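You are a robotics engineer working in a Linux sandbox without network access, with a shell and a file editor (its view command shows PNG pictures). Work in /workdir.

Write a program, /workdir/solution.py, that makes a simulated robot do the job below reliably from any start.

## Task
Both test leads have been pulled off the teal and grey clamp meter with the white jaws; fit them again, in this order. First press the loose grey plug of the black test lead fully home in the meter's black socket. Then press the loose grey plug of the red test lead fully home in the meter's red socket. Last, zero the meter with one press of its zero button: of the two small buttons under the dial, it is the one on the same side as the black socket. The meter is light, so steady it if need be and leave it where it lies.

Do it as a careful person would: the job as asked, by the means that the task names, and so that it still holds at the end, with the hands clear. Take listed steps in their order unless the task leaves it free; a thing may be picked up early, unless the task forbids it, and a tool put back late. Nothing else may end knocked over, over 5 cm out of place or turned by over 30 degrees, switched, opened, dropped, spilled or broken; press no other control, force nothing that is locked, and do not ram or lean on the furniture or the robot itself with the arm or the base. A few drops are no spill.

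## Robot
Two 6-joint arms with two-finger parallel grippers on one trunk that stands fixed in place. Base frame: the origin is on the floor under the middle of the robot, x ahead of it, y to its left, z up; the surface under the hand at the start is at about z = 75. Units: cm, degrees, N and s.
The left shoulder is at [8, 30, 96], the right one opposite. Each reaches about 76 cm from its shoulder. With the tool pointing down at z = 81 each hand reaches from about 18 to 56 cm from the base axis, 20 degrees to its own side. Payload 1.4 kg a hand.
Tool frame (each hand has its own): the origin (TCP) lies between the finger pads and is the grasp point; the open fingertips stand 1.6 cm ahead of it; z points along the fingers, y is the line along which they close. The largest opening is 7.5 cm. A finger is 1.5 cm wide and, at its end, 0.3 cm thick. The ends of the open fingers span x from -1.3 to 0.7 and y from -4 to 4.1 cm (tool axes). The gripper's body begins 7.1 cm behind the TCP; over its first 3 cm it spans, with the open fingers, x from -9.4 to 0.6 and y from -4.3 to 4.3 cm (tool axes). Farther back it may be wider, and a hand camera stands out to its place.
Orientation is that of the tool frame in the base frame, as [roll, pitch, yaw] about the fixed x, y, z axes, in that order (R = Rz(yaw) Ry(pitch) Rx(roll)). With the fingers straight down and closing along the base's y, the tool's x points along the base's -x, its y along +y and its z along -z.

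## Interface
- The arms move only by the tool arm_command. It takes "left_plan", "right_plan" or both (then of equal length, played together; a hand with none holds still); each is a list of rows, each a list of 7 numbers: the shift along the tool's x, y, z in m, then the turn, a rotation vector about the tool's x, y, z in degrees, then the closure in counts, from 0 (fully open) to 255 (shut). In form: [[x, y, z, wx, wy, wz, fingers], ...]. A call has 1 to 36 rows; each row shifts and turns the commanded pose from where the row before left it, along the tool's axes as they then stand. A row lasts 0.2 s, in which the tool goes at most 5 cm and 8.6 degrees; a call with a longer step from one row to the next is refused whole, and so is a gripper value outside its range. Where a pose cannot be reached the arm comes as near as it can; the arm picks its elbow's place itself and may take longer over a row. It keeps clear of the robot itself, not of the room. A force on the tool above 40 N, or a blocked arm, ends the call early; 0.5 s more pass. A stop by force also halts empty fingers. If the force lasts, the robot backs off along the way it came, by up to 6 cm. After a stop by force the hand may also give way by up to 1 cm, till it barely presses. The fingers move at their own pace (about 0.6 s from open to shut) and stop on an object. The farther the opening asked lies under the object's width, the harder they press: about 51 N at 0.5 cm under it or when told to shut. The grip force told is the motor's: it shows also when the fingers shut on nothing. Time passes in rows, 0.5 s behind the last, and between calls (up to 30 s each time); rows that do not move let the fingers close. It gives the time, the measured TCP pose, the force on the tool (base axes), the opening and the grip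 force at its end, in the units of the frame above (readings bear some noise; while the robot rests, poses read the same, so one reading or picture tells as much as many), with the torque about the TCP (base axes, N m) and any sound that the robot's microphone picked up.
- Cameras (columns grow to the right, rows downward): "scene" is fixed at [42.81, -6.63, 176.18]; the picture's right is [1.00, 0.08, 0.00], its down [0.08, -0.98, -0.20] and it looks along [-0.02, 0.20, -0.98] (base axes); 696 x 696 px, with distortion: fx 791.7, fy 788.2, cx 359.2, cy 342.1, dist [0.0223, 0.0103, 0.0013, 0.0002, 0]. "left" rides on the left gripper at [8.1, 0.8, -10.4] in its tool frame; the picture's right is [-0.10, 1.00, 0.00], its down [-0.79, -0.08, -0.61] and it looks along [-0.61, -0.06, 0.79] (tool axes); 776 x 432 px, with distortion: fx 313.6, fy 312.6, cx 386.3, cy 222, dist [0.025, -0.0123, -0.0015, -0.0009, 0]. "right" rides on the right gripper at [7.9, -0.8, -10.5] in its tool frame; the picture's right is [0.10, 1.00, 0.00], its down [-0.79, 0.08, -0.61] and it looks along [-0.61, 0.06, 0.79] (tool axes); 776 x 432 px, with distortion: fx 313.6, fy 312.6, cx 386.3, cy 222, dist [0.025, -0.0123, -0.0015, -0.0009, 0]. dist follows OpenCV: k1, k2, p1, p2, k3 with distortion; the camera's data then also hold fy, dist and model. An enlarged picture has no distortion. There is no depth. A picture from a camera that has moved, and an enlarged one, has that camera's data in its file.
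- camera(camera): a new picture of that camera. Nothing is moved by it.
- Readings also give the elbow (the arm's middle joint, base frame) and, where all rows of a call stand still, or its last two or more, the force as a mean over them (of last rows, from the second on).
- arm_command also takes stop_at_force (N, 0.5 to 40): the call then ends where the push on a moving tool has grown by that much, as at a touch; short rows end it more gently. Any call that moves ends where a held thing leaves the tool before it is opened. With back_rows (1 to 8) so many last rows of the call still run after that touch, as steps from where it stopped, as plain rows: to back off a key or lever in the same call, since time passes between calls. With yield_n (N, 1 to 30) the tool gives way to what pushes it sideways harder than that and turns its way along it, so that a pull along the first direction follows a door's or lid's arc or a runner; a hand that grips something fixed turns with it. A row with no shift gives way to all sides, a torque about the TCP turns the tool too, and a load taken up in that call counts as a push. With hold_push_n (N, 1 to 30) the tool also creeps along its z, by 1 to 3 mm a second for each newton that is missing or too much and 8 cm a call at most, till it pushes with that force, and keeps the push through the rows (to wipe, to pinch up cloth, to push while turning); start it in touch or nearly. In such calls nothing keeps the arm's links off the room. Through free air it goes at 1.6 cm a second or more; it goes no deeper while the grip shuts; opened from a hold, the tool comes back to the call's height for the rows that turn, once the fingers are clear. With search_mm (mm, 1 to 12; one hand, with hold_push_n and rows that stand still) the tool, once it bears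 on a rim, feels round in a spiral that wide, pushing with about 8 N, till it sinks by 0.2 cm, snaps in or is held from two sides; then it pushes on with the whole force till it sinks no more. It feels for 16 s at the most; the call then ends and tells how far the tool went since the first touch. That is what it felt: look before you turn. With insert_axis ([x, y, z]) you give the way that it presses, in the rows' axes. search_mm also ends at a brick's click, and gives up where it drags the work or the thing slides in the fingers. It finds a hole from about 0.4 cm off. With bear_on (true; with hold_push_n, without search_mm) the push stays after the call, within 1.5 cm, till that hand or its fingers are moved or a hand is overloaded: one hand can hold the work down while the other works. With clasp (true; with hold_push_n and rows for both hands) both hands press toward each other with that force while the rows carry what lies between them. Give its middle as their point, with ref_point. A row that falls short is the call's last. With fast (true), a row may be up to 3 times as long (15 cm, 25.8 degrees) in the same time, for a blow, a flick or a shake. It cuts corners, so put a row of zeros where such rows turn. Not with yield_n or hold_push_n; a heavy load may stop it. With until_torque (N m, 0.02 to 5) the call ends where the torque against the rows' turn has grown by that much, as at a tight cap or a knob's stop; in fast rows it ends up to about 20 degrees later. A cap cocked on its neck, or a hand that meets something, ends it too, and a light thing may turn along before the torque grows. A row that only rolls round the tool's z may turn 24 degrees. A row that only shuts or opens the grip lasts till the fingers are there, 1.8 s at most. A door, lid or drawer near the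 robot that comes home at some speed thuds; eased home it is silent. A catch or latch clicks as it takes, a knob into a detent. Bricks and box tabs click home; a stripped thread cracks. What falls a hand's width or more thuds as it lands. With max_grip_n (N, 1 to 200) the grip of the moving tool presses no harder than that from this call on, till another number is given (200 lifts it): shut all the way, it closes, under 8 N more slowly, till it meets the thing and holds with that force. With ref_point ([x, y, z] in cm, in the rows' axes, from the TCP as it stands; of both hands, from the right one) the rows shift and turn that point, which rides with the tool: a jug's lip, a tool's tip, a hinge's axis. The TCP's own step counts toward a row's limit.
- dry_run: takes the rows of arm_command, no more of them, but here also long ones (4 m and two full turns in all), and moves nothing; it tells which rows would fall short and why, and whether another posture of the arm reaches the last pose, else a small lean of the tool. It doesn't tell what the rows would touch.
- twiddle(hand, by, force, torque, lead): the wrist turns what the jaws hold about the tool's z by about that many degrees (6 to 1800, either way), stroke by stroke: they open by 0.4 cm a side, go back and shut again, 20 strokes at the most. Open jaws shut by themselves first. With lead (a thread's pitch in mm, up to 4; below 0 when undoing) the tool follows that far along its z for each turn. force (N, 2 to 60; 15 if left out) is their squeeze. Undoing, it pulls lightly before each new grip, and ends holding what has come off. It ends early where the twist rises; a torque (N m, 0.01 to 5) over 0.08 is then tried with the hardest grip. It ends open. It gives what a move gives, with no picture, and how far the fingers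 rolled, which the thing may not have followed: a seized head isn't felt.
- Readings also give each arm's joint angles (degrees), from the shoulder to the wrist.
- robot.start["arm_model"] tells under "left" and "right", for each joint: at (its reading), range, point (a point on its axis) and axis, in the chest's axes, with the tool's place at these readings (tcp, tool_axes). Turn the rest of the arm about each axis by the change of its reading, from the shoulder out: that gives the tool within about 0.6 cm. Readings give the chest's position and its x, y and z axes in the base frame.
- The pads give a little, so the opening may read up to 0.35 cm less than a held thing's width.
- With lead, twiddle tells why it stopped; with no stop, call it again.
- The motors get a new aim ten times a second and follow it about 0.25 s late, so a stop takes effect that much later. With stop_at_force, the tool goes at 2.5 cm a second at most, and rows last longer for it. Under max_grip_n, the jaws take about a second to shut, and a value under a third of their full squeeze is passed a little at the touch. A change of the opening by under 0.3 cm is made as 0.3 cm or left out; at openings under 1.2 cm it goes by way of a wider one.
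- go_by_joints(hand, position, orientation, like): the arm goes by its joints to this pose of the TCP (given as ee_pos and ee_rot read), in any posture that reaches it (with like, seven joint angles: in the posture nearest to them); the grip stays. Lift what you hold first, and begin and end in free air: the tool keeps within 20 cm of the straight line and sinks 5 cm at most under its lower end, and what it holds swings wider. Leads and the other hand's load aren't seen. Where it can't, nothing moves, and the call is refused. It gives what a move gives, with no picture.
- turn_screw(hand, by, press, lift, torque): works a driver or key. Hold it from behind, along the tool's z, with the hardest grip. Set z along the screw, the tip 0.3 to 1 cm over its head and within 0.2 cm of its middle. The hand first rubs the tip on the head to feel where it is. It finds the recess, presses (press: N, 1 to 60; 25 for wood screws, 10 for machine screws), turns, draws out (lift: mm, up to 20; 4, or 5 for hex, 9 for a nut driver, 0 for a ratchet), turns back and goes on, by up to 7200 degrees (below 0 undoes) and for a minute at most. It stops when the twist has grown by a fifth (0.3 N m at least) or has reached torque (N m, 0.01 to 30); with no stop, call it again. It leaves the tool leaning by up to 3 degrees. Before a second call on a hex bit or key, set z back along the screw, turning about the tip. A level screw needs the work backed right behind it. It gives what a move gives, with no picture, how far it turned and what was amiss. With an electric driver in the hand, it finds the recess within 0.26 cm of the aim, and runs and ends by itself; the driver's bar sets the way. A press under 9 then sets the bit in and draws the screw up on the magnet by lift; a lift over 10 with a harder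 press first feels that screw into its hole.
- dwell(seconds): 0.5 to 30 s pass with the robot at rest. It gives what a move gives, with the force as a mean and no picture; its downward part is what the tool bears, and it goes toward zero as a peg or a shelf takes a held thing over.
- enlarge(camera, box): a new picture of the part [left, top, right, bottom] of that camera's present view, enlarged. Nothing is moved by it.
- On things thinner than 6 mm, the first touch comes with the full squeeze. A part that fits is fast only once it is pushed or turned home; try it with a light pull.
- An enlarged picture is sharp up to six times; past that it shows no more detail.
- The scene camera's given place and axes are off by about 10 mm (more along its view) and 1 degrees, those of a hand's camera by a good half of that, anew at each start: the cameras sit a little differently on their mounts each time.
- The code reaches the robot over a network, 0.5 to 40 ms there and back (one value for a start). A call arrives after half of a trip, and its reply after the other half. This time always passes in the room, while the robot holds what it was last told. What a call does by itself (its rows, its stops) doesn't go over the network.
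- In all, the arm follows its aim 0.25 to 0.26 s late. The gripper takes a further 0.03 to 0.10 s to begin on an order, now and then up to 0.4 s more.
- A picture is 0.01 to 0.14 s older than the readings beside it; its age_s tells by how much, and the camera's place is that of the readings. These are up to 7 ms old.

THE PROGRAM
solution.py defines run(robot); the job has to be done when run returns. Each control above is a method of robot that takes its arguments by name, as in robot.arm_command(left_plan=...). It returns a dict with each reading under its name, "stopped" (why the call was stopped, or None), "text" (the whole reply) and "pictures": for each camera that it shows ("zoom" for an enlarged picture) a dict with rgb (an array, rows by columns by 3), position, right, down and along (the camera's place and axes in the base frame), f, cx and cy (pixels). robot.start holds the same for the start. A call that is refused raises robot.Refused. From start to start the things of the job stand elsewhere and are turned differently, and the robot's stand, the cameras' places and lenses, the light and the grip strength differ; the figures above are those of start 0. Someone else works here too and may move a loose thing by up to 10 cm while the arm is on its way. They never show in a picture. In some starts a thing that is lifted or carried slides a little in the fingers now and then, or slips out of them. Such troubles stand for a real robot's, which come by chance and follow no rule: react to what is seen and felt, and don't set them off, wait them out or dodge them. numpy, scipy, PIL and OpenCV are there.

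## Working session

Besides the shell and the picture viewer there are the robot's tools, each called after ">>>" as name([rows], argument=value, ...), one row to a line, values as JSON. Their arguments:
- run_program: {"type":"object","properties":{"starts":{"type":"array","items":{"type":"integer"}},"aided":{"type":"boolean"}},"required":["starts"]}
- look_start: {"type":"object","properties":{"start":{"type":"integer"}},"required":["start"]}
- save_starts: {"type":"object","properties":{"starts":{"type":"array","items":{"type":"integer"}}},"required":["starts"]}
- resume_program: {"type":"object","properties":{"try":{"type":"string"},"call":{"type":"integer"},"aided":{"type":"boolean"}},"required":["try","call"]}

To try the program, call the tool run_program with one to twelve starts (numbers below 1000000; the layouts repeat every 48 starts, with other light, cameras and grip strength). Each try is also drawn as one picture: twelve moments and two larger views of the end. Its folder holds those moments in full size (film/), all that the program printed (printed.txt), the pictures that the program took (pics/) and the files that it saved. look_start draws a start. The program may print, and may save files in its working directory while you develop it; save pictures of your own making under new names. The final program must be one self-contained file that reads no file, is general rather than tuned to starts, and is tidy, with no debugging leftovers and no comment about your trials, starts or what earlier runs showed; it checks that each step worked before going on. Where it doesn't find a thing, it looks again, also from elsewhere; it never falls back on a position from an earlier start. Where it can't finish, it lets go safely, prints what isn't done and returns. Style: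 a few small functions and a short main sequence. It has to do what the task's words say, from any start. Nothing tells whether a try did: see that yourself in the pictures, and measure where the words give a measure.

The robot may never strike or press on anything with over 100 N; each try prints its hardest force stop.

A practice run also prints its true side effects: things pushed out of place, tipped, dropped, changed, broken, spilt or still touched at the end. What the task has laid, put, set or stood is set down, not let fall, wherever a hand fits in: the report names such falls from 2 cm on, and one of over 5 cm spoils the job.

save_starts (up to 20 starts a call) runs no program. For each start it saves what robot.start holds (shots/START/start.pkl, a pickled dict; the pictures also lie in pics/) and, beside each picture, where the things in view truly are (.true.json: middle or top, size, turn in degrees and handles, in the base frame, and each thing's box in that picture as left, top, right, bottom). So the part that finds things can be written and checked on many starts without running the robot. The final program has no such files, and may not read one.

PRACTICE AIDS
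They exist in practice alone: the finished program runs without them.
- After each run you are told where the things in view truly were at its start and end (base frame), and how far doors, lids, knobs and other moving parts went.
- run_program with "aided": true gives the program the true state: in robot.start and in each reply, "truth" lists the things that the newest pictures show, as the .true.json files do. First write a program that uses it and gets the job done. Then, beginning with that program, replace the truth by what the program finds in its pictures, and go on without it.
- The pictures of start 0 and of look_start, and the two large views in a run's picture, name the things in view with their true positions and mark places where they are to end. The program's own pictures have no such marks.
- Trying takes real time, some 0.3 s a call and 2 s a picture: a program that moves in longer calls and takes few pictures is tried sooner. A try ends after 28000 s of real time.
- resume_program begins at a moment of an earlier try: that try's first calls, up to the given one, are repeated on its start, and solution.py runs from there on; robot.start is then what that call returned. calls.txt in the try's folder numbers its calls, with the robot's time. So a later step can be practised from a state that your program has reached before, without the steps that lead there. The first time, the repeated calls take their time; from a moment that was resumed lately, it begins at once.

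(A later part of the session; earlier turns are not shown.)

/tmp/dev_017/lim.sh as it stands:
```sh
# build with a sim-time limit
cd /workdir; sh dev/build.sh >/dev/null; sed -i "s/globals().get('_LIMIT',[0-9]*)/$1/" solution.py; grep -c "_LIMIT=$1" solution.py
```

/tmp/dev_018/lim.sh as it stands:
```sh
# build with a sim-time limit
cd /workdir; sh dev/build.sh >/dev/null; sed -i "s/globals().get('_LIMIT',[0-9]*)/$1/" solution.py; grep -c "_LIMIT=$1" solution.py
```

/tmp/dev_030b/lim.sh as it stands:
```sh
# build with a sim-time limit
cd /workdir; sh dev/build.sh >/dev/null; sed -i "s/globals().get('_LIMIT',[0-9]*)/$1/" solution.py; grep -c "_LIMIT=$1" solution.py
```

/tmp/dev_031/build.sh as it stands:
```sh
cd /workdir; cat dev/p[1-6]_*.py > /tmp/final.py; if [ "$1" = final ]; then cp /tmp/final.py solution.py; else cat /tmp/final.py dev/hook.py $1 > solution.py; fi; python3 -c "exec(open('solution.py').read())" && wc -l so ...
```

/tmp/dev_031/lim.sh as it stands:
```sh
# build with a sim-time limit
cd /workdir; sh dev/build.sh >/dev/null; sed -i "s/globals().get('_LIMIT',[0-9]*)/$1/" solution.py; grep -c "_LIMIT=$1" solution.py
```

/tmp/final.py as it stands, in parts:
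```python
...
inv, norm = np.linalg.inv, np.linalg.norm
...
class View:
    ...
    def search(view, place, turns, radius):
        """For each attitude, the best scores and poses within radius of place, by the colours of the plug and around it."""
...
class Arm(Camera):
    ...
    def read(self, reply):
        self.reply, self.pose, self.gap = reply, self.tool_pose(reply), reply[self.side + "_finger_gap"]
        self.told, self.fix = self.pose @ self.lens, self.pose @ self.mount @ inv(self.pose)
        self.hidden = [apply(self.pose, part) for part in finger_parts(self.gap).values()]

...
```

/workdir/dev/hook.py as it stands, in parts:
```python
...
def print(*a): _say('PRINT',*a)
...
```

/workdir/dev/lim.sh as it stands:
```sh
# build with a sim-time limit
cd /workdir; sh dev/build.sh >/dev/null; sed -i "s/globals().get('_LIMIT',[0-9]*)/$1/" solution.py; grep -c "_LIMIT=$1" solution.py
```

View /workdir/viz/a.png

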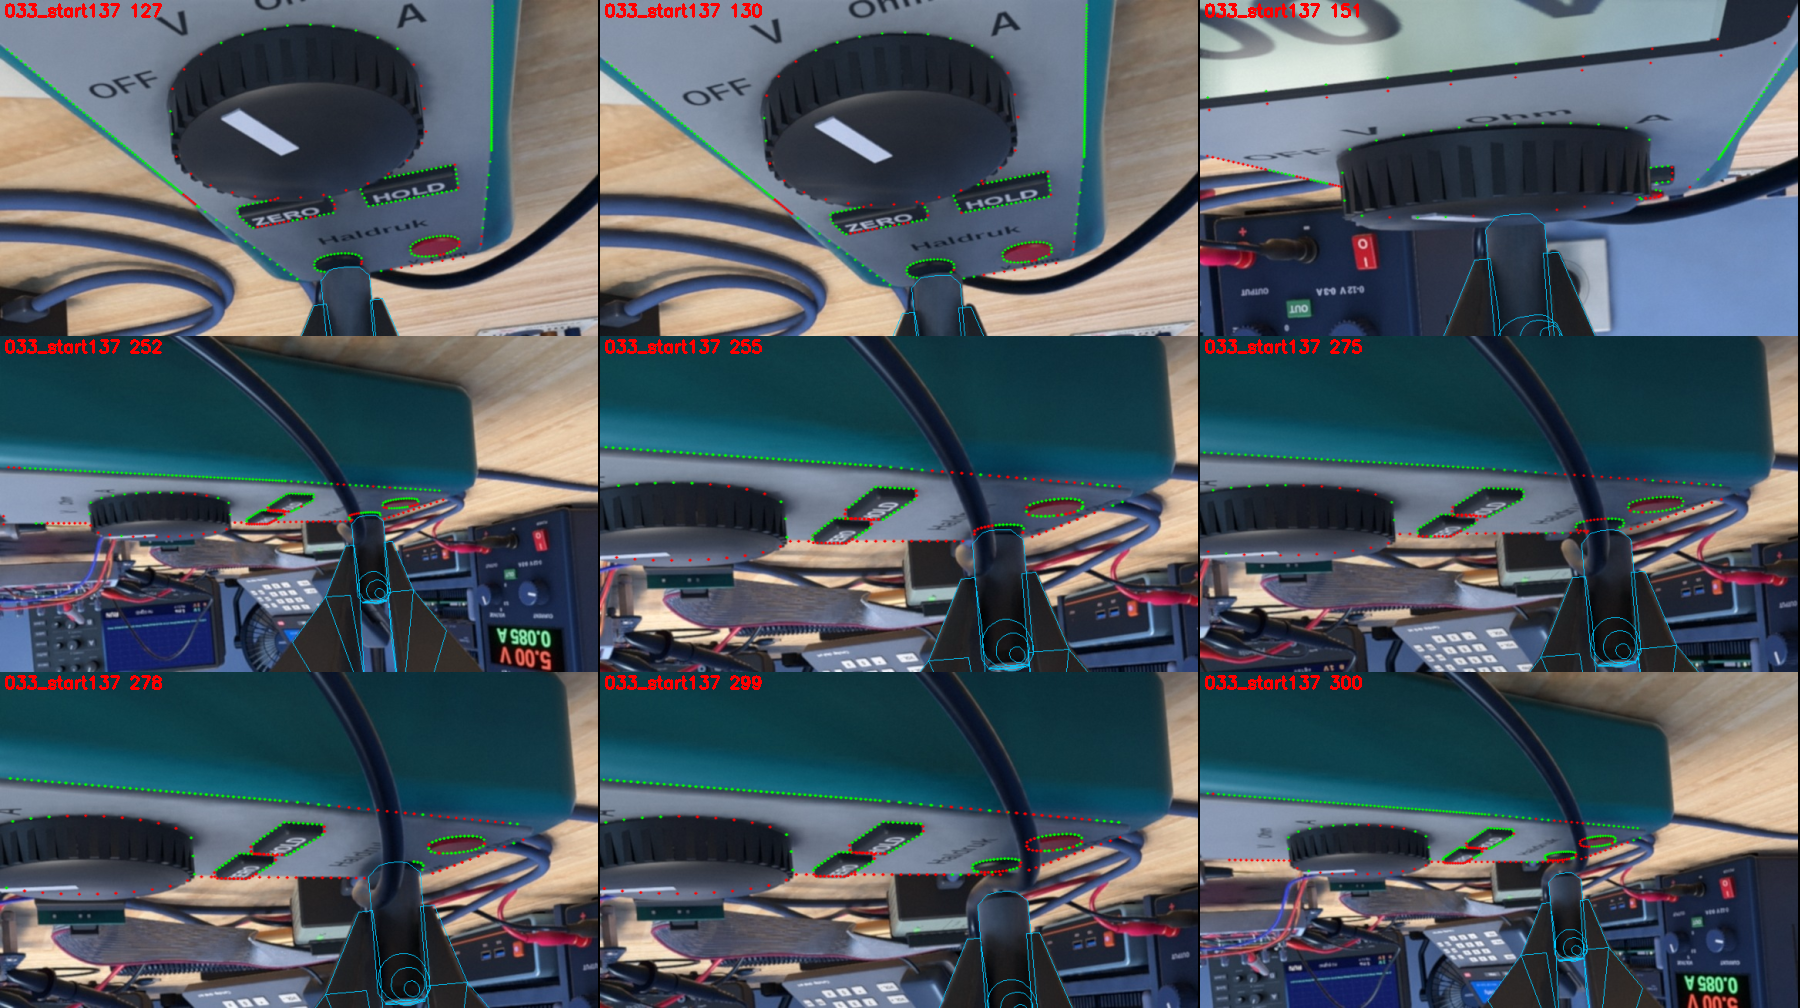

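```bash
cd /workdir; grep -l search_mm runs/*/solution.py | awk -F/ '{print $2}' | tr '\n' ' '; echo; cat dev/t54.py; python3 dev/t54.py 28 | awk '{print}' | tail -75 | cut -c1-220
```

```text
import re,glob,sys,numpy as np
rows=[]
for d in sorted(glob.glob('runs/0*_start*')):
    if int(d[5:8])<int(sys.argv[1]): continue
    try: L=open(d+'/log.txt').read().split('\n')
    except: continue
    cur=None; head={}; mh=0
    def close(res):
        global cur
        if cur: cur['res']=res; rows.append(cur); cur=None
    for l in L:
        m=re.search(r'move (\w) \d+ \[.*?\] h(-?\d+) t(-?\d+) r(-?\d+)',l)
        if m: head[m[1]]=int(m[2])
        m=re.search(r'PLUG (\w+) .* ease (-?\d+)',l)
        if m: colour,ease=m[1],int(m[2]); ho=False
        m=re.search(r'GRASP (\w)\w+ (seat|hand over|lay down) .* flip (\d) h(-?\d+)',l)
        if m: side,flip=m[1],int(m[3]); straight=None
        if 'BEGIN hand_over' in l: ho=True
        if 'TAKEN' in l:
            if not ho: straight=head[side]+ease
            else:
                o='l' if side=='r' else 'r'; straight+=head[o]-head[side]; side=o
        m=re.search(r'SURVEY .* h(-?\d+)',l)
        if m: mh=int(m[1])
        m=re.search(r'CARRY yaw (-?\d+) (?:sl(\d+) )?h(-?\d+) t(-?\d+)',l)
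        if m:
            close('retry')
            yaw,h=int(m[1]),int(m[3]); f=int(abs((yaw+mh-h+180)%360-180)>90)
            cur=dict(run=d[5:],n=l.split()[0],colour=colour,ho=ho,flip=f,yaw=yaw,sl=int(m[2] or 0),h=h,t=int(m[4]),bend=straight-h,presses=0,t0=float(l.split()[1]))
        if cur:
            cur['dt']=float(l.split()[1])-cur['t0'] if l.split() and re.match(r' *\d+ +\d',l) else cur.get('dt',0)
            if 'PRESS' in l: cur['presses']+=1
            if 'INSERT' in l: close('ok' if 'True' in l else 'FAIL')
            elif 'PRINT' in l: close('ERR '+l.split(':')[-1][:30])
for c in ('black','red'):
  for f in (0,1):
    print(c,f)
    for lo,hi in ((-20,20),(20,30),(30,37),(37,42),(42,60)):
        R=[r for r in rows if r['colour']==c and r['flip']==f and lo<=r['t']<hi and r['sl']<8]
        if R: print('  ',lo,hi,len(R),'ok',sum(r['res']=='ok' for r in R),'first',sum(r['res']=='ok' and r['presses']<=1 for r in R),'dt',int(np.mean([r['dt'] for r in R])))
print()
for r in rows:
    if r['res']!='ok' or r['presses']>3 or abs(r['bend'])>170: print(*[f'{k}={v}' if k not in('run','colour','res') else v for k,v in r.items() if k!='t0' and k!='dt'])
black 0
   -20 20 7 ok 6 first 5 dt 31
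   20 30 3 ok 3 first 2 dt 25
   30 37 5 ok 4 first 2 dt 47
   37 42 4 ok 3 first 2 dt 58
   42 60 10 ok 7 first 6 dt 37
black 1
   -20 20 11 ok 11 first 10 dt 25
   20 30 7 ok 7 first 6 dt 24
   30 37 5 ok 3 first 2 dt 63
   37 42 3 ok 3 first 2 dt 46
red 0
   -20 20 10 ok 10 first 9 dt 31
   20 30 5 ok 5 first 4 dt 28
   30 37 4 ok 4 first 3 dt 32
   42 60 1 ok 1 first 0 dt 59
red 1
   -20 20 4 ok 4 first 4 dt 23
   20 30 4 ok 4 first 4 dt 22
   30 37 7 ok 7 first 7 dt 29
   37 42 5 ok 4 first 4 dt 23
   42 60 3 ok 1 first 1 dt 18

028_start23 n=142 red ho=False flip=1 yaw=-84 sl=0 h=-41 t=42 bend=51 presses=0 ERR  the meter is not where it was
028_start28 n=55 black ho=False flip=0 yaw=132 sl=0 h=-46 t=39 bend=216 presses=1 ok
028_start29 n=82 black ho=False flip=1 yaw=-174 sl=0 h=20 t=31 bend=-18 presses=0 ERR  the hand does not come to its
030_start41 n=132 black ho=True flip=0 yaw=-174 sl=0 h=6 t=33 bend=-231 presses=2 ok
030_start41 n=287 red ho=False flip=1 yaw=-60 sl=8 h=-73 t=45 bend=93 presses=3 ERR  the arm was blocked; the comm
030_start41 n=439 red ho=False flip=1 yaw=-54 sl=0 h=-66 t=39 bend=75 presses=0 ERR  the meter is not where it was
030_start44 n=112 black ho=True flip=0 yaw=-48 sl=0 h=39 t=32 bend=70 presses=1 FAIL
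030_start47 n=38 black ho=False flip=1 yaw=-174 sl=0 h=9 t=31 bend=24 presses=0 FAIL
031_start58 n=85 black ho=True flip=0 yaw=138 sl=0 h=-42 t=46 bend=275 presses=1 ok
031_start58 n=134 red ho=False flip=1 yaw=-42 sl=8 h=-43 t=44 bend=63 presses=4 ERR  the arm was blocked; the comm
031_start58 n=253 red ho=False flip=1 yaw=-48 sl=8 h=-50 t=44 bend=57 presses=0 ERR  the meter is not where it was
031_start58 n=390 red ho=False flip=1 yaw=0 sl=0 h=-15 t=43 bend=25 presses=0 ERR  the plug has turned in the fi
031_start71 n=103 red ho=False flip=0 yaw=-174 sl=0 h=-8 t=36 bend=211 presses=1 ok
031_start76 n=62 black ho=False flip=0 yaw=144 sl=0 h=-42 t=39 bend=211 presses=8 FAIL
031_start76 n=166 black ho=False flip=0 yaw=180 sl=0 h=-13 t=47 bend=182 presses=5 FAIL
031_start84 n=176 red ho=False flip=1 yaw=-174 sl=8 h=88 t=29 bend=-82 presses=0 ERR  the meter is not where it was
031_start90 n=104 red ho=True flip=0 yaw=-168 sl=0 h=-78 t=42 bend=266 presses=2 ok
031_start90 n=237 black ho=True flip=1 yaw=108 sl=8 h=20 t=18 bend=-89 presses=3 FAIL
031_start90 n=311 black ho=True flip=1 yaw=90 sl=8 h=0 t=18 bend=-69 presses=4 FAIL
033_start106 n=126 black ho=False flip=0 yaw=138 sl=4 h=-42 t=47 bend=133 presses=0 ERR  the meter is not where it was
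033_start106 n=168 black ho=False flip=0 yaw=168 sl=4 h=-12 t=48 bend=-222 presses=1 ok
033_start113 n=44 black ho=False flip=0 yaw=156 sl=0 h=137 t=3 bend=-267 presses=0 ERR  the target has turned.
033_start113 n=183 black ho=True flip=0 yaw=90 sl=0 h=72 t=44 bend=-216 presses=1 ok
033_start137 n=115 black ho=False flip=0 yaw=180 sl=0 h=-6 t=46 bend=-186 presses=4 ERR  the arm was blocked; the comm
```

```bash
cd /workdir; ls runs | awk -F_ '{print $1}' | uniq -c | tr '\n' ' '; ls runs/*/solution.py | wc -l; grep -l hold_push runs/*/solution.py | head; grep -l -r 'search_mm' --include=*.py . | head; ls runs/033_start137; head -c 1500 runs/033_start137/calls.txt; awk '($1>=123 && $1<=135)' runs/033_start137/log.txt | cut -c1-190
```

```text
      1 004       1 005       1 006       1 007       1 008       3 009       6 010       8 011       3 012       2 013       1 014       4 015       1 016       8 017      12 018       1 019       1 020       1 021      10 022       1 023       8 024       1 025       4 026       4 027      12 028       4 029      12 030      12 031       1 032      12 033 137
runs/026_start0/solution.py
runs/026_start2/solution.py
runs/026_start3/solution.py
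runs/026_start9/solution.py
calls.txt
film
film.png
log.pkl
log.txt
pics
printed.txt
solution.py
1 2.0 s arm_command
2 2.0 s enlarge
3 5.3 s arm_command
4 7.0 s arm_command
5 7.0 s enlarge
6 9.2 s arm_command
7 9.2 s enlarge
8 13.0 s arm_command
9 13.0 s enlarge
10 13.1 s enlarge
11 13.2 s enlarge
12 13.2 s enlarge
13 13.2 s enlarge
14 13.3 s enlarge
15 17.1 s enlarge
16 18.0 s enlarge
17 18.1 s enlarge
18 18.1 s enlarge
19 18.1 s enlarge
20 18.2 s enlarge
21 18.2 s enlarge
22 23.6 s enlarge
23 25.5 s enlarge
24 25.6 s enlarge
25 38.6 s arm_command
26 38.6 s enlarge
27 40.3 s enlarge
28 44.4 s arm_command
29 44.4 s enlarge
30 46.7 s arm_command
31 46.7 s enlarge
32 47.7 s arm_command
33 47.7 s enlarge
34 50.0 s arm_command
35 51.3 s arm_command
36 52.4 s arm_command
37 52.4 s enlarge
38 55.5 s dry_run
39 55.5 s dry_run
40 55.5 s dry_run
41 55.5 s dry_run
42 55.5 s dry_run
43 55.6 s dry_run
44 55.6 s dry_run
45 55.6 s dry_run
46 55.6 s dry_run
47 55.6 s dry_run
48 55.6 s dry_run
49 55.7 s dry_run
50 55.7 s dry_run
51 55.7 s dry_run
52 55.7 s dry_run
53 55.7 s dry_run
54 55.7 s dry_run
55 55.8 s dry_run
56 55.8 s dry_run
57 55.8 s dry_run
58 55.8 s dry_run
59 55.8 s dry_run
60 55.8 s dry_run
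61 55.8 s dry_run
62 55.8 s dry_run
63 55.9 s dry_run
64 57.1 s arm_command
65 58.4 s arm_command
66 60.5 s arm_command
67 61.7 s arm_command
68 62.8 s arm_command
69 64.1 s arm_command
70 65.6 s arm_command
71 66.7 s arm_command
72 68.3 s arm_command
73 72.9 s arm_command
74 73.0 s enlarge
75 74.1 s enlarge
76 74.2 s enlarge
77 74.2 s enlarge
78 74.3 s enlarge
79 74.3 s enlarge
80 74.123 169.0  fit left black [57.96 -4.16 78.32] z[ 0.08 -0.04  1.  ] h-3 0.82 33 moved [ 0.11 -0.02 -0.03] 0
124 169.0  fit left meter [57.95 -3.2  77.4 ] z[ 0.05 -0.02  1.  ] h176 0.86 330 moved [ 0.05 -0.03  0.01] 0
124 169.0   base [-0.02 -0.04  0.94]
124 169.0  nudge [-0.19  0.02 -1.2 ]
125 171.1   move l 6 [57.58 -4.08 79.85] h-12 t41 r2 lag [-0.21  0.23 -1.08] F [ 1.2 -1.1  3.9] gap 0.99 lee9
126 171.1  fit left black [57.81 -4.06 77.64] z[ 0.07 -0.04  1.  ] h-4 0.53 20 moved [-0.09 -0.02  0.17] 1
126 171.1  fit left black [57.88 -4.07 77.57] z[ 0.21 -0.08  0.98] h-4 0.71 24 moved [-0.33  0.01 -0.04] 8
127 171.1  fit left meter [57.95 -3.23 77.36] z[ 0.05 -0.02  1.  ] h176 0.82 268 moved [-0.   -0.03 -0.04] 0
127 171.1   base [ 0.03 -0.14  0.22]
128 179.1   move l 33 [57.56 -4.23 79.93] h-12 t41 r2 lag [ 0.02  0.15 -0.08] F [ 8.  -6.1  1.3] gap 0.99 lee9
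128 179.1 PRESS 17
129 179.1  fit left black [57.88 -4.18 77.66] z[ 0.21 -0.07  0.98] h-4 0.66 21 moved [0.01 0.05 0.01] 0
129 179.1  fit left black [57.86 -4.17 77.66] z[ 0.23 -0.09  0.97] h-5 0.75 25 moved [-0.41  0.03  0.08] 2
130 179.1  fit left meter [57.94 -3.29 77.41] z[ 0.05 -0.02  1.  ] h176 0.80 264 moved [-0.01 -0.06  0.05] 0
130 179.1   base [ 0.03 -0.1   0.26]
131 186.8   move l 33 [57.51 -4.3  79.88] h-12 t41 r2 lag [0.05 0.07 0.05] F [-0.2  0.   0.2] gap 0.99 lee9
131 186.8 PRESS 22
132 186.8  fit left black [57.78 -4.31 77.6 ] z[ 0.23 -0.08  0.97] h-5 0.78 26 moved [-0.04 -0.05 -0.01] 0
133 186.8  fit left meter [57.89 -3.43 77.4 ] z[ 0.05 -0.02  1.  ] h176 0.80 258 moved [-0.05 -0.15 -0.01] 0
133 186.8   base [ 0.06 -0.11  0.21]
134 188.4   move l 4 [57.15 -3.97 80.21] h-12 t40 r2 lag [ 0.41 -0.26  1.72] F [ 0.6  0.3 -2.1] gap 0.99 lee8
134 188.4  settle [ 0.38 -0.45  1.48] 12.8
135 190.9   move l 10 [57.54 -4.73 83.56] h-10 t54 r-1 lag [ 0.07  0.17 -0.27] F [-0.7 -1.4  0.2] gap 0.99 lee23
```

```bash
cd /workdir; cat > solution.py <<'E'
import numpy as np
from scipy.spatial.transform import Rotation
def run(robot):
    s=robot.start; side='left'
    R=Rotation.from_euler('xyz',s[side+'_ee_rot'],degrees=True).as_matrix()
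    axis=R.T@np.array([-0.05,0.02,-1.0]); axis/=np.linalg.norm(axis)
    print(s[side+'_ee_pos'],s[side+'_ee_rot'],s['time_s'])
    for k in range(3):
        r=robot.arm_command(left_plan=[[0,0,0,0,0,0,255]]*5,hold_push_n=20,search_mm=4,insert_axis=[float(a) for a in axis])
        print(r['text'][:1500]); print('heard',r.get('heard'),'stopped',r['stopped'])
        if 'snap' in str(r.get('heard')): break
E
```

```text
(no output)
```

>>> resume_program(try="033_start137", call=127)

```text
start 137: the program ran to its end; ended at 208 s after 3 calls; force stops 0; side effects: meter is still touched; meter black plug is still touched; picture: runs/034_start137/film.png
truly, at the start (base frame, cm): black meter plug middle [49.8, 5.1, 76.4], turned -157.0 degrees; clamp meter middle [47.4, -4.4, 76.5], turned 88.0 degrees; red meter plug middle [35.2, -13.0, 75.7], turned 152.0 degrees; meter zero button middle [53.8, -5.7, 78.1], slid to -0.0 (shut 0.0, open 0.1); circuit board middle [43.6, -31.6, 78.6], turned 177.0 degrees; board holder middle [43.6, -31.6, 77.9], turned 177.0 degrees; probe station middle [42.8, -35.5, 76.4], turned 176.0 degrees; needle point three middle [44.6, -38.0, 78.8], turned to 0.2 degrees (shut 0.0, open -6.0); red hook-up wire middle [46.8, -23.6, 78.3]; blue hook-up wire middle [46.3, -23.4, 78.1]; needle point two middle [45.9, -38.2, 78.8], turned to 0.2 degrees (shut 0.0, open -6.0); black hook-up wire middle [47.0, -23.6, 78.0]; probe needle four middle [42.2, -40.4, 78.9], slid to 0.0 (shut 0.0, open 1.2); needle post six middle [39.5, -40.5, 78.7], turned to 0.0 degrees (shut 0.0, open 25.0); needle post seven middle [38.1, -40.4, 78.7], turned to 0.0 degrees (shut 0.0, open 25.0); needle post five middle [40.9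, -40.5, 78.7], turned to 0.0 degrees (shut 0.0, open 25.0)
truly, at the end (base frame, cm): black meter plug middle [62.2, -4.5, 83.0], turned -35.0 degrees; clamp meter middle [50.7, -2.9, 76.5], turned 83.0 degrees; red meter plug middle [34.4, -7.6, 75.6], turned -170.0 degrees; meter zero button middle [57.0, -4.8, 78.1], slid to -0.0 (shut 0.0, open 0.1); meter hold button middle [57.2, -2.6, 78.1], slid to -0.0 (shut 0.0, open 0.1); meter dial middle [54.1, -3.4, 78.5], turned to 35.0 degrees (shut 0.0, open 105.0); usb stick middle [63.9, 5.9, 75.4], turned -110.0 degrees; clamp jaw trigger middle [47.3, -5.8, 76.5], turned to -0.0 degrees (shut 0.0, open 18.0); small usb plug middle [62.1, -17.7, 76.0], turned -73.0 degrees; cartridge fuse middle [59.5, 10.0, 75.3], turned -11.0 degrees; debug adapter middle [51.6, -16.3, 76.4], turned -180.0 degrees; ribbon cable middle [51.4, -18.7, 76.4], turned to -0.1 degrees (shut 0.0, open 80.0); rechargeable battery middle [70.0, 9.5, 76.0], turned 90.0 degrees; probe needle seven middle [36.8, -44.1, 78.9], slid to 0.0 (shut 0.0, open 1.2); ribbon cable middle [51.4, -20.4, 76.6], turned to -0.0 degrees (shut 0.0, open 80.0); probe needle six middle [38.3, -44.5, 79.0], slid to 0.0 (shut 0.0, open 1.2)
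truly, parts that move: meter zero button slides from 0 (shut) to 1 (open) mm: -0 at the start, -0 to -0 on the way, -0 at the end; needle point three turns from 0 (shut) to -6 (open) degrees: 0.2 at the start, 0.2 to 0.2 on the way, 0.2 at the end; needle point two turns from 0 (shut) to -6 (open) degrees: 0.2 at the start, 0.2 to 0.2 on the way, 0.2 at the end; probe needle four slides from 0 (shut) to 12 (open) mm: 0 at the start, 0 to 0 on the way, 0 at the end; needle post six turns from 0 (shut) to 25 (open) degrees: 0 at the start, 0 to 0 on the way, 0 at the end; needle post seven turns from 0 (shut) to 25 (open) degrees: 0 at the start, 0 to 0 on the way, 0 at the end; needle post five turns from 0 (shut) to 25 (open) degrees: 0 at the start, 0 to 0 on the way, 0 at the end; clamp jaw trigger turns from 0 (shut) to 18 (open) degrees: -0 at the start, -0 to -0 on the way, -0 at the end
0.83, 0.47]
right_ft_torque: [0.0, -0.03, 0.02]
right_finger_gap: 7.17
right_grasp_force: 0.0
right_joint angles: [-37.4, -10.0, 0.0, 122.3, 52.8, 89.8, -2.2]
right_elbow: [3.89, -28.39, 122.01]
left joints allow a turn about the tool's z of: [140.0, -100.0]
the left tool went since the first touch: [0.28, -0.08, 0.14]
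chest position: [0.0, -0.01, 96.0]
chest axes: [[1.0, 0.0, 0.0], [0.0, 1.0, 0.0], [0.0, 0.0, 1.0]]
stops so far: 1
stopped in row 5 (left hand): the arm was blocked; the commanded pose is now the measured one
heard None stopped stopped in row 5 (left hand): the arm was blocked; the commanded pose is now the measured one
time_s: 198.4
left_ee_pos: [60.01, -3.77, 80.28]
left_ee_rot: [-161.6, 59.7, -176.4]
left_force: [-0.6, -1.9, 11.2]
left_mean force: [-3.24, -0.23, 9.55]
left_ft_torque: [0.52, 1.87, 0.18]
left_finger_gap: 0.99
left_grasp_force: 53.6
left_joint angles: [34.7, 57.7, 0.0, 81.0, -18.9, 105.0, 18.8]
left_elbow: [26.0, 16.19, 110.12]
right_ee_pos: [25.24, -44.86, 93.92]
right_ee_rot: [-179.6, 15.0, 144.9]
right_force: [0.7, 0.9, -0.6]
right_mean force: [0.01, 0.15, 0.1]
right_ft_torque: [-0.01, -0.01, -0.02]
right_finger_gap: 7.17
right_grasp_force: 0.0
right_joint angles: [-37.4, -10.0, 0.0, 122.3, 52.8, 89.8, -2.2]
right_elbow: [3.89, -28.39, 122.01]
left joints allow a turn about the tool's z of: [130.0, -100.0]
the left tool went since the first touch: [1.18, 1.12, 1.21]
chest position: [-0.02, -0.01, 96.0]
chest axes: [[1.0, 0.0, 0.0003], [0.0, 1.0, 0.0], [-0.0003, 0.0, 1.0]]
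stops so far: 1
heard None stopped None
time_s: 207.5
left_ee_pos: [60.4, -3.66, 81.53]
left_ee_rot: [-158.5, 65.3, -171.3]
left_force: [2.7, 0.4, 11.6]
left_mean force: [-2.85, -0.25, 12.04]
left_ft_torque: [0.54, 1.84, -0.19]
left_finger_gap: 0.99
left_grasp_force: 54.1
left_joint angles: [35.4, 56.9, 0.0, 84.5, -27.1, 108.9, 17.9]
left_elbow: [25.59, 16.01, 110.38]
right_ee_pos: [25.24, -44.86, 93.92]
right_ee_rot: [-179.6, 15.0, 144.9]
right_force: [-0.2, -1.3, 0.2]
right_mean force: [0.22, 0.27, 0.03]
right_ft_torque: [-0.01, 0.0, -0.01]
right_finger_gap: 7.17
right_grasp_force: 0.2
right_joint angles: [-37.4, -10.0, 0.0, 122.3, 52.8, 89.8, -2.2]
right_elbow: [3.89, -28.39, 122.01]
left joints allow a turn about the tool's z of: [140.0, -100.0]
the left tool went since the first touch: [0.6, 0.53, 1.37]
chest position: [-0.02, -0.01, 96.0]
chest axes: [[1.0, 0.0, 0.0002], [0.0, 1.0, 0.0], [-0.0002, 0.0, 1.0]]
stops so far: 1
heard None stopped None
```

```bash
cd /workdir; sh dev/lim.sh 900; grep SURVEY runs/033_start137/log.txt; cat > dev/t61.py <<'E'
import re,glob,sys,numpy as np
rows=[]
for d in sorted(glob.glob('runs/0*_start*')):
    if int(d[5:8])<int(sys.argv[1]): continue
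    try: L=open(d+'/log.txt').read().split('\n')
    except: continue
    base=None; snap=False; pend=None
    for l in L:
        m=re.search(r'move (\w) (\d+) \[.*?\] h(-?\d+) t(-?\d+) r(-?\d+)',l)
        if m and m[2]!='33': h,t=int(m[3]),int(m[4])
        m=re.search(r'PLUG (\w+) ',l)
        if m: colour=m[1]
        m=re.search(r'fit (left|right) meter .* h(-?\d+) ',l)
        if m: mh=int(m[2])
        m=re.search(r'fit (left|right) (red|black) .* z\[(.*?)\] h(-?\d+) ([\d.]+) (\d+)',l)
        if m: ph=int(m[4]); share=float(m[5]); cnt=int(m[6])
        m=re.search(r'  base \[(.*?)\]',l)
        if m:
            b=np.array(m[1].split(),float); a=np.radians(h-mh); base=np.array([b[0]*np.cos(a)+b[1]*np.sin(a),-b[0]*np.sin(a)+b[1]*np.cos(a),b[2]])
            if pend: pend['after']=base; pend=None
        if 'HEARD' in l and 'snap' in l: snap=True
        m=re.search(r'PRESS (\d+)',l)
        if m:
            pend=dict(run=d[5:],n=l.split()[0],c=colour,f=int(abs((ph-h+180)%360-180)>90),t=t,F=int(m[1]),base=base,snap=snap,after=None,share=share,cnt=cnt); rows.append(pend); snap=False
            if pend['snap']: pend=None
np.set_printoptions(precision=2,suppress=True,sign=' ',floatmode='fixed')
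for lo,hi in ((-20,15),(15,28),(28,37),(37,60)):
    for ok in (True,False):
        R=[r for r in rows if lo<=r['t']<hi and r['snap']==ok]
        if R: B=np.array([r['base'] for r in R]); print(lo,hi,ok,len(R),B.mean(0),B.std(0))
for r in rows:
    if r['t']>=int(sys.argv[2]): print(r['run'],r['n'],r['c'][0],r['f'],r['t'],r['F'],r['base'],'SNAP' if r['snap'] else r['after'])
E
python3 dev/t61.py 28 35
```

```text
1
 15  13.0 SURVEY [58.49 -5.12 78.1 ] z[-0.01  0.    1.  ] h176 [] False
 74  72.9 SURVEY [58.49 -5.12 78.1 ] z[-0.01  0.01  1.  ] h176 [] False
174 244.8 SURVEY [58.42 -4.1  78.1 ] z[-0.01  0.01  1.  ] h175 [] False
188 270.6 SURVEY [58.42 -4.1  78.1 ] z[-0.01  0.01  1.  ] h175 [] False
-20 15 True 22 [-0.13 -0.02  0.41] [ 0.08  0.05  0.09]
-20 15 False 2 [-0.01 -0.05  0.36] [ 0.04  0.10  0.06]
15 28 True 22 [-0.05  0.02  0.34] [ 0.07  0.03  0.08]
15 28 False 12 [ 0.03  0.05  0.35] [ 0.09  0.05  0.13]
28 37 True 18 [-0.04  0.01  0.36] [ 0.15  0.07  0.12]
28 37 False 3 [-0.28 -0.05  0.08] [ 0.22  0.06  0.04]
37 60 True 25 [-0.10  0.01  0.35] [ 0.13  0.04  0.06]
37 60 False 35 [-0.05  0.08  0.29] [ 0.19  0.08  0.12]
028_start21 95 r 0 35 16 [-0.12  0.02  0.39] SNAP
028_start28 86 b 0 38 16 [-0.12  0.04  0.35] SNAP
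028_start33 104 r 1 36 16 [-0.26 -0.08  0.69] SNAP
028_start34 56 b 1 42 16 [-0.14 -0.01  0.31] SNAP
028_start34 106 r 1 41 16 [-0.10 -0.01  0.31] SNAP
030_start36 55 b 0 48 16 [-0.24  0.08  0.35] SNAP
030_start36 266 r 1 42 16 [-0.19  0.04  0.42] SNAP
030_start40 87 b 0 37 16 [-0.07 -0.04  0.29] SNAP
030_start41 192 b 0 35 16 [-0.41 -0.12  0.03] [-0.44 -0.12 -0.03]
030_start41 211 b 0 37 16 [ 0.05  0.04  0.33] SNAP
030_start41 323 r 1 48 16 [-0.01  0.20  0.23] [-0.54  0.21  0.50]
030_start41 343 r 1 48 16 [-0.40  0.14  0.35] [-0.41  0.17  0.38]
030_start41 347 r 1 48 21 [-0.41  0.17  0.38] [-0.41  0.05  0.39]
030_start41 506 r 1 37 16 [-0.11  0.00  0.30] SNAP
030_start43 90 b 1 37 16 [-0.15  0.00 -0.01] [-0.15  0.03  0.00]
030_start43 106 b 1 39 16 [ 0.23  0.05  0.23] [ 0.16  0.01  0.24]
030_start43 109 b 1 39 21 [ 0.16  0.01  0.24] SNAP
030_start44 122 b 0 36 16 [ 0.04 -0.01  0.12] [ 0.01  0.01  0.10]
030_start46 109 r 0 38 16 [-0.32  0.20  0.05] [-0.26  0.14  0.03]
030_start46 134 r 0 37 16 [-0.08  0.05  0.31] [-0.22  0.11  0.32]
030_start46 137 r 0 37 21 [-0.22  0.11  0.32] SNAP
030_start47 271 r 1 35 16 [ 0.05 -0.14  0.32] SNAP
031_start58 98 b 0 47 17 [-0.05  0.02  0.35] SNAP
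031_start58 149 r 1 45 17 [ 0.07  0.13  0.38] [ 0.15  0.06  0.37]
031_start58 152 r 1 45 22 [ 0.15  0.06  0.37] [-0.09  0.20  0.38]
031_start58 169 r 1 43 17 [ 0.07  0.12  0.37] [ 0.05  0.08  0.35]
031_start58 172 r 1 43 22 [ 0.05  0.08  0.35] [-0.05  0.16  0.36]
031_start58 462 r 0 47 17 [ 0.35  0.04  0.04] None
031_start71 116 r 0 37 17 [-0.10  0.02  0.34] SNAP
031_start76 90 b 0 49 17 [-0.18 -0.08  0.35] [-0.13 -0.08  0.36]
031_start76 93 b 0 49 22 [-0.13 -0.08  0.36] [-0.19 -0.08  0.32]
031_start76 96 b 0 49 26 [-0.19 -0.08  0.32] [ 0.22 -0.06  3.12]
031_start76 113 b 0 45 17 [-0.16  0.13  0.40] [-0.08  0.13  0.43]
031_start76 116 b 0 45 22 [-0.08  0.13  0.43] [-0.16  0.13  0.34]
031_start76 119 b 0 45 26 [-0.16  0.13  0.34] [ 0.53  0.13  3.56]
031_start76 133 b 0 45 17 [-0.27  0.16  0.44] [-0.01  0.16  0.32]
031_start76 136 b 0 45 22 [-0.01  0.16  0.32] [-0.07  0.17  0.36]
031_start76 180 b 0 49 17 [-0.06  0.10  0.34] [-0.30  0.04  0.40]
031_start76 184 b 0 49 22 [-0.30  0.04  0.40] [ 0.16  0.14  0.31]
031_start76 188 b 0 49 26 [ 0.16  0.14  0.31] [ 0.34  0.22  3.45]
031_start76 207 b 0 51 17 [ 0.08  0.19  0.09] [ 0.27  0.18 -0.34]
031_start76 233 b 0 44 17 [ 0.43  0.08  0.40] [ 0.43  0.07  0.39]
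031_start76 318 b 0 43 17 [-0.02  0.02  0.45] SNAP
031_start77 57 b 0 43 17 [-0.12 -0.01  0.31] [-0.15 -0.04  0.40]
031_start77 60 b 0 43 22 [-0.15 -0.04  0.40] SNAP
031_start77 110 r 1 35 17 [-0.16  0.01  0.39] SNAP
031_start84 61 b 0 46 17 [-0.12 -0.04  0.21] [-0.10  0.04  0.34]
031_start84 64 b 0 46 22 [-0.10  0.04  0.34] SNAP
031_start84 358 r 1 36 17 [-0.07  0.04  0.57] SNAP
031_start90 139 r 0 43 17 [ 0.16  0.13  0.47] [ 0.18 -0.82  0.17]
031_start90 161 r 0 44 17 [-0.34  0.04  0.48] SNAP
033_start101 52 b 1 41 17 [ 0.19  0.12  0.23] [ 0.19  0.16  0.09]
033_start101 82 b 1 42 17 [ 0.01 -0.06  0.31] SNAP
033_start101 133 r 1 37 17 [-0.16  0.00  0.32] SNAP
033_start106 188 b 0 49 17 [ 0.29 -0.07  0.36] SNAP
033_start106 234 r 1 39 17 [-0.07  0.02  0.46] SNAP
033_start113 196 b 0 43 17 [-0.02 -0.00  0.27] SNAP
033_start124 75 b 0 45 17 [-0.31  0.01  0.39] SNAP
033_start130 51 b 1 42 17 [-0.25 -0.04  0.39] SNAP
033_start130 102 r 1 41 17 [-0.04 -0.02  0.28] SNAP
033_start132 53 b 0 49 17 [-0.13  0.05  0.39] SNAP
033_start137 128 b 0 41 17 [-0.05  0.13  0.22] [-0.04  0.09  0.26]
033_start137 131 b 0 41 22 [-0.04  0.09  0.26] [-0.07  0.10  0.21]
033_start137 152 b 0 54 17 [-0.16  0.04  0.27] [-0.13  0.04  0.29]
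033_start137 155 b 0 54 22 [-0.13  0.04  0.29] [-0.26  0.01  0.37]
033_start137 253 b 0 51 17 [-0.06  0.09  0.11] [-0.18 -0.01  0.11]
033_start137 276 b 0 51 17 [-0.16  0.12  0.27] [-0.59 -0.06  0.09]
033_start143 51 b 1 35 17 [ 0.35  0.03  0.17] SNAP
```

```bash
cd /workdir; cat > dev/t62.py <<'E'
import re,glob,sys,numpy as np
rows=[]
for d in sorted(glob.glob('runs/0*_start*')):
    if int(d[5:8])<int(sys.argv[1]): continue
    try: L=open(d+'/log.txt').read().split('\n')
    except: continue
    seq=[]; nud=[]
    for l in L:
        m=re.search(r'move (\w) (\d+) \[(.*?)\] h(-?\d+) t(-?\d+) r(-?\d+)',l)
        if m: side=m[1]; h,t=int(m[4]),int(m[5]); pos=np.array(m[3].split(),float)
        m=re.search(r'PLUG (\w+) ',l)
        if m: colour=m[1]
        m=re.search(r'fit (left|right) meter .* h(-?\d+) ',l)
        if m: mh=int(m[2])
        m=re.search(r' nudge \[(.*?)\]',l)
        if m: nud.append(np.array(m[1].split(),float))
        if 'settle' in l or 'PRESS' in l: seq=[]
        m=re.search(r'  base \[(.*?)\]',l)
        if m:
            def rot(b,a): a=np.radians(a); return np.array([b[0]*np.cos(a)+b[1]*np.sin(a),-b[0]*np.sin(a)+b[1]*np.cos(a),b[2]])
            base=rot(np.array(m[1].split(),float),h-mh)
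            if seq and nud and seq[-1][0][2]<1.3 and nud[-1][2]<-0.5 and base[2]<0.7:
                rows.append((d[5:],l.split()[0],side,colour[0],h,t,seq[-1][0],base,rot(pos-seq[-1][1],h),len(nud)))
            seq.append((base,pos)); nud=[]
np.set_printoptions(precision=2,suppress=True,sign=' ',floatmode='fixed')
for lo,hi in ((-20,15),(15,28),(28,37),(37,60)):
  for s in 'lr':
    R=[r for r in rows if lo<=r[5]<hi and r[2]==s]
    if R:
        A=np.array([r[6] for r in R]); B=np.array([r[7] for r in R]); P=np.array([r[8] for r in R])
        print(lo,hi,s,len(R),'before',A.mean(0),A.std(0),'after',B.mean(0),B.std(0),'read',P.mean(0),P.std(0),'corr',np.corrcoef(A[:,1],B[:,1])[0,1].round(2),np.corrcoef(P[:,1],(B-A)[:,1])[0,1].round(2))
for r in rows:
    if r[5]>=40: print(*r)
E
python3 dev/t62.py 28
```

```text
-20 15 l 14 before [-0.07 -0.01  0.95] [ 0.07  0.07  0.17] after [-0.13 -0.03  0.41] [ 0.09  0.05  0.08] read [-0.04  0.00 -0.57] [ 0.06  0.05  0.14] corr 0.36 0.76
-20 15 r 10 before [-0.11 -0.00  0.93] [ 0.06  0.08  0.18] after [-0.04 -0.02  0.38] [ 0.22  0.06  0.11] read [ 0.00 -0.02 -0.56] [ 0.06  0.09  0.22] corr 0.35 0.92
15 28 l 9 before [-0.09  0.03  0.95] [ 0.05  0.04  0.14] after [-0.03  0.02  0.33] [ 0.06  0.05  0.09] read [ 0.05  0.01 -0.63] [ 0.06  0.05  0.20] corr -0.14 0.84
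15 28 r 22 before [-0.08  0.01  0.83] [ 0.09  0.05  0.14] after [ 0.02  0.03  0.34] [ 0.21  0.07  0.11] read [ 0.09  0.01 -0.56] [ 0.15  0.07  0.18] corr 0.13 0.63
28 37 l 7 before [-0.11  0.08  0.91] [ 0.10  0.03  0.11] after [-0.08  0.05  0.38] [ 0.07  0.07  0.13] read [ 0.04 -0.00 -0.58] [ 0.08  0.06  0.19] corr 0.14 0.46
28 37 r 26 before [-0.13  0.01  0.95] [ 0.17  0.06  0.17] after [ 0.06  0.01  0.24] [ 0.24  0.08  0.14] read [ 0.05 -0.03 -0.73] [ 0.07  0.11  0.19] corr 0.29 0.81
37 60 l 33 before [-0.13  0.04  0.96] [ 0.14  0.06  0.20] after [-0.02  0.07  0.32] [ 0.18  0.10  0.12] read [ 0.10  0.02 -0.70] [ 0.10  0.11  0.27] corr 0.1 0.88
37 60 r 18 before [-0.10  0.03  0.80] [ 0.19  0.06  0.17] after [-0.10  0.07  0.33] [ 0.22  0.10  0.07] read [ 0.08  0.03 -0.56] [ 0.07  0.07  0.21] corr 0.51 0.75
028_start34 55 l b -19 42 [-0.13  0.04  0.65] [-0.14 -0.01  0.31] [ 0.06 -0.08 -0.37] 1
028_start34 105 l r -12 41 [-0.05  0.11  1.25] [-0.10 -0.01  0.31] [ 0.03 -0.14 -1.02] 1
030_start36 54 l b -96 48 [-0.01 -0.05  0.75] [-0.24  0.08  0.35] [-0.01  0.03 -0.45] 1
030_start36 265 l r -88 42 [-0.12  0.01  0.87] [-0.19  0.04  0.42] [ 0.09  0.08 -0.49] 1
030_start41 322 l r -66 48 [-0.11  0.09  1.00] [-0.01  0.20  0.23] [ 0.14  0.10 -0.85] 1
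030_start41 342 l r -68 48 [-0.39  0.10  1.09] [-0.40  0.14  0.35] [ 0.01 -0.01 -0.78] 1
031_start58 97 l b -43 47 [ 0.03 -0.08  0.89] [-0.05  0.02  0.35] [ 0.01  0.08 -0.57] 1
031_start58 148 l r -42 45 [-0.02  0.06  1.01] [ 0.07  0.13  0.38] [ 0.09  0.07 -0.69] 1
031_start58 168 l r -44 43 [ 0.01  0.09  1.17] [ 0.07  0.12  0.37] [ 0.08  0.03 -0.86] 1
031_start58 461 l r -38 47 [-0.10  0.09  1.22] [ 0.35  0.04  0.04] [ 0.05 -0.03 -1.30] 1
031_start76 89 r b -46 49 [-0.13 -0.13  0.78] [-0.18 -0.08  0.35] [ 0.10  0.07 -0.48] 1
031_start76 112 r b -49 45 [-0.06  0.05  0.74] [-0.16  0.13  0.40] [ 0.00  0.08 -0.41] 1
031_start76 132 r b -47 45 [-0.11  0.09  1.02] [-0.27  0.16  0.44] [ 0.06  0.07 -0.80] 1
031_start76 160 r b -49 51 [-0.15  0.13  1.04] [-0.28  0.32  0.32] [ 0.18  0.16 -0.99] 1
031_start76 179 r b -13 49 [-0.08  0.03  0.89] [-0.06  0.10  0.34] [ 0.15  0.03 -0.73] 1
031_start76 206 r b -20 51 [ 0.02  0.02  0.74] [ 0.08  0.19  0.09] [ 0.09  0.10 -0.66] 1
031_start76 232 r b -7 44 [ 0.41 -0.08  0.68] [ 0.43  0.08  0.40] [ 0.12  0.01 -0.51] 1
031_start76 251 r b -10 45 [-0.64  0.10  0.96] [-0.61  0.24  0.33] [ 0.20  0.09 -0.77] 1
031_start76 317 l b -105 43 [-0.21 -0.01  0.75] [-0.02  0.02  0.45] [ 0.30  0.13 -0.55] 1
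031_start77 56 r b 62 43 [-0.07  0.04  0.69] [-0.12 -0.01  0.31] [-0.00 -0.06 -0.45] 1
031_start84 60 l b -92 46 [-0.05  0.16  1.08] [-0.12 -0.04  0.21] [-0.07 -0.24 -0.94] 1
031_start90 122 l r -76 43 [-0.05  0.11  1.05] [ 0.18  0.38  0.48] [ 0.28  0.22 -0.63] 1
031_start90 138 l r -76 43 [ 0.04 -0.03  0.73] [ 0.16  0.13  0.47] [ 0.18  0.13 -0.35] 1
031_start90 160 l r -76 44 [-0.50  0.04  0.90] [-0.34  0.04  0.48] [ 0.22  0.18 -0.47] 1
033_start101 51 l b -31 41 [-0.15  0.06  1.14] [ 0.19  0.12  0.23] [ 0.34 -0.02 -0.94] 1
033_start101 81 l b -30 42 [-0.15  0.06  0.71] [ 0.01 -0.06  0.31] [ 0.13 -0.10 -0.45] 1
033_start106 187 l b -13 49 [ 0.02 -0.02  0.58] [ 0.29 -0.07  0.36] [ 0.17 -0.07 -0.24] 1
033_start113 195 r b 70 43 [-0.14  0.04  0.93] [-0.02 -0.00  0.27] [ 0.13  0.04 -0.74] 1
033_start124 74 r b -9 45 [-0.06  0.03  1.02] [-0.31  0.01  0.39] [-0.04  0.12 -0.74] 1
033_start130 50 l b -25 42 [-0.14  0.09  1.26] [-0.25 -0.04  0.39] [-0.02 -0.11 -0.94] 1
033_start130 101 l r -13 41 [ 0.04  0.07  1.15] [-0.04 -0.02  0.28] [-0.02 -0.13 -0.89] 1
033_start132 52 l b -96 49 [-0.16 -0.06  0.86] [-0.13  0.05  0.39] [ 0.05  0.03 -0.50] 1
033_start137 127 l b -12 41 [ 0.01  0.04  0.94] [-0.05  0.13  0.22] [-0.09  0.10 -0.85] 1
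033_start137 151 l b -10 54 [-0.04  0.04  0.80] [-0.16  0.04  0.27] [ 0.04  0.01 -0.71] 1
033_start137 252 l b -59 51 [-0.17 -0.02  1.26] [-0.06  0.09  0.11] [ 0.10  0.11 -1.19] 1
033_start137 275 l b -58 51 [-0.28  0.04  0.73] [-0.16  0.12  0.27] [ 0.13  0.05 -0.53] 1
```

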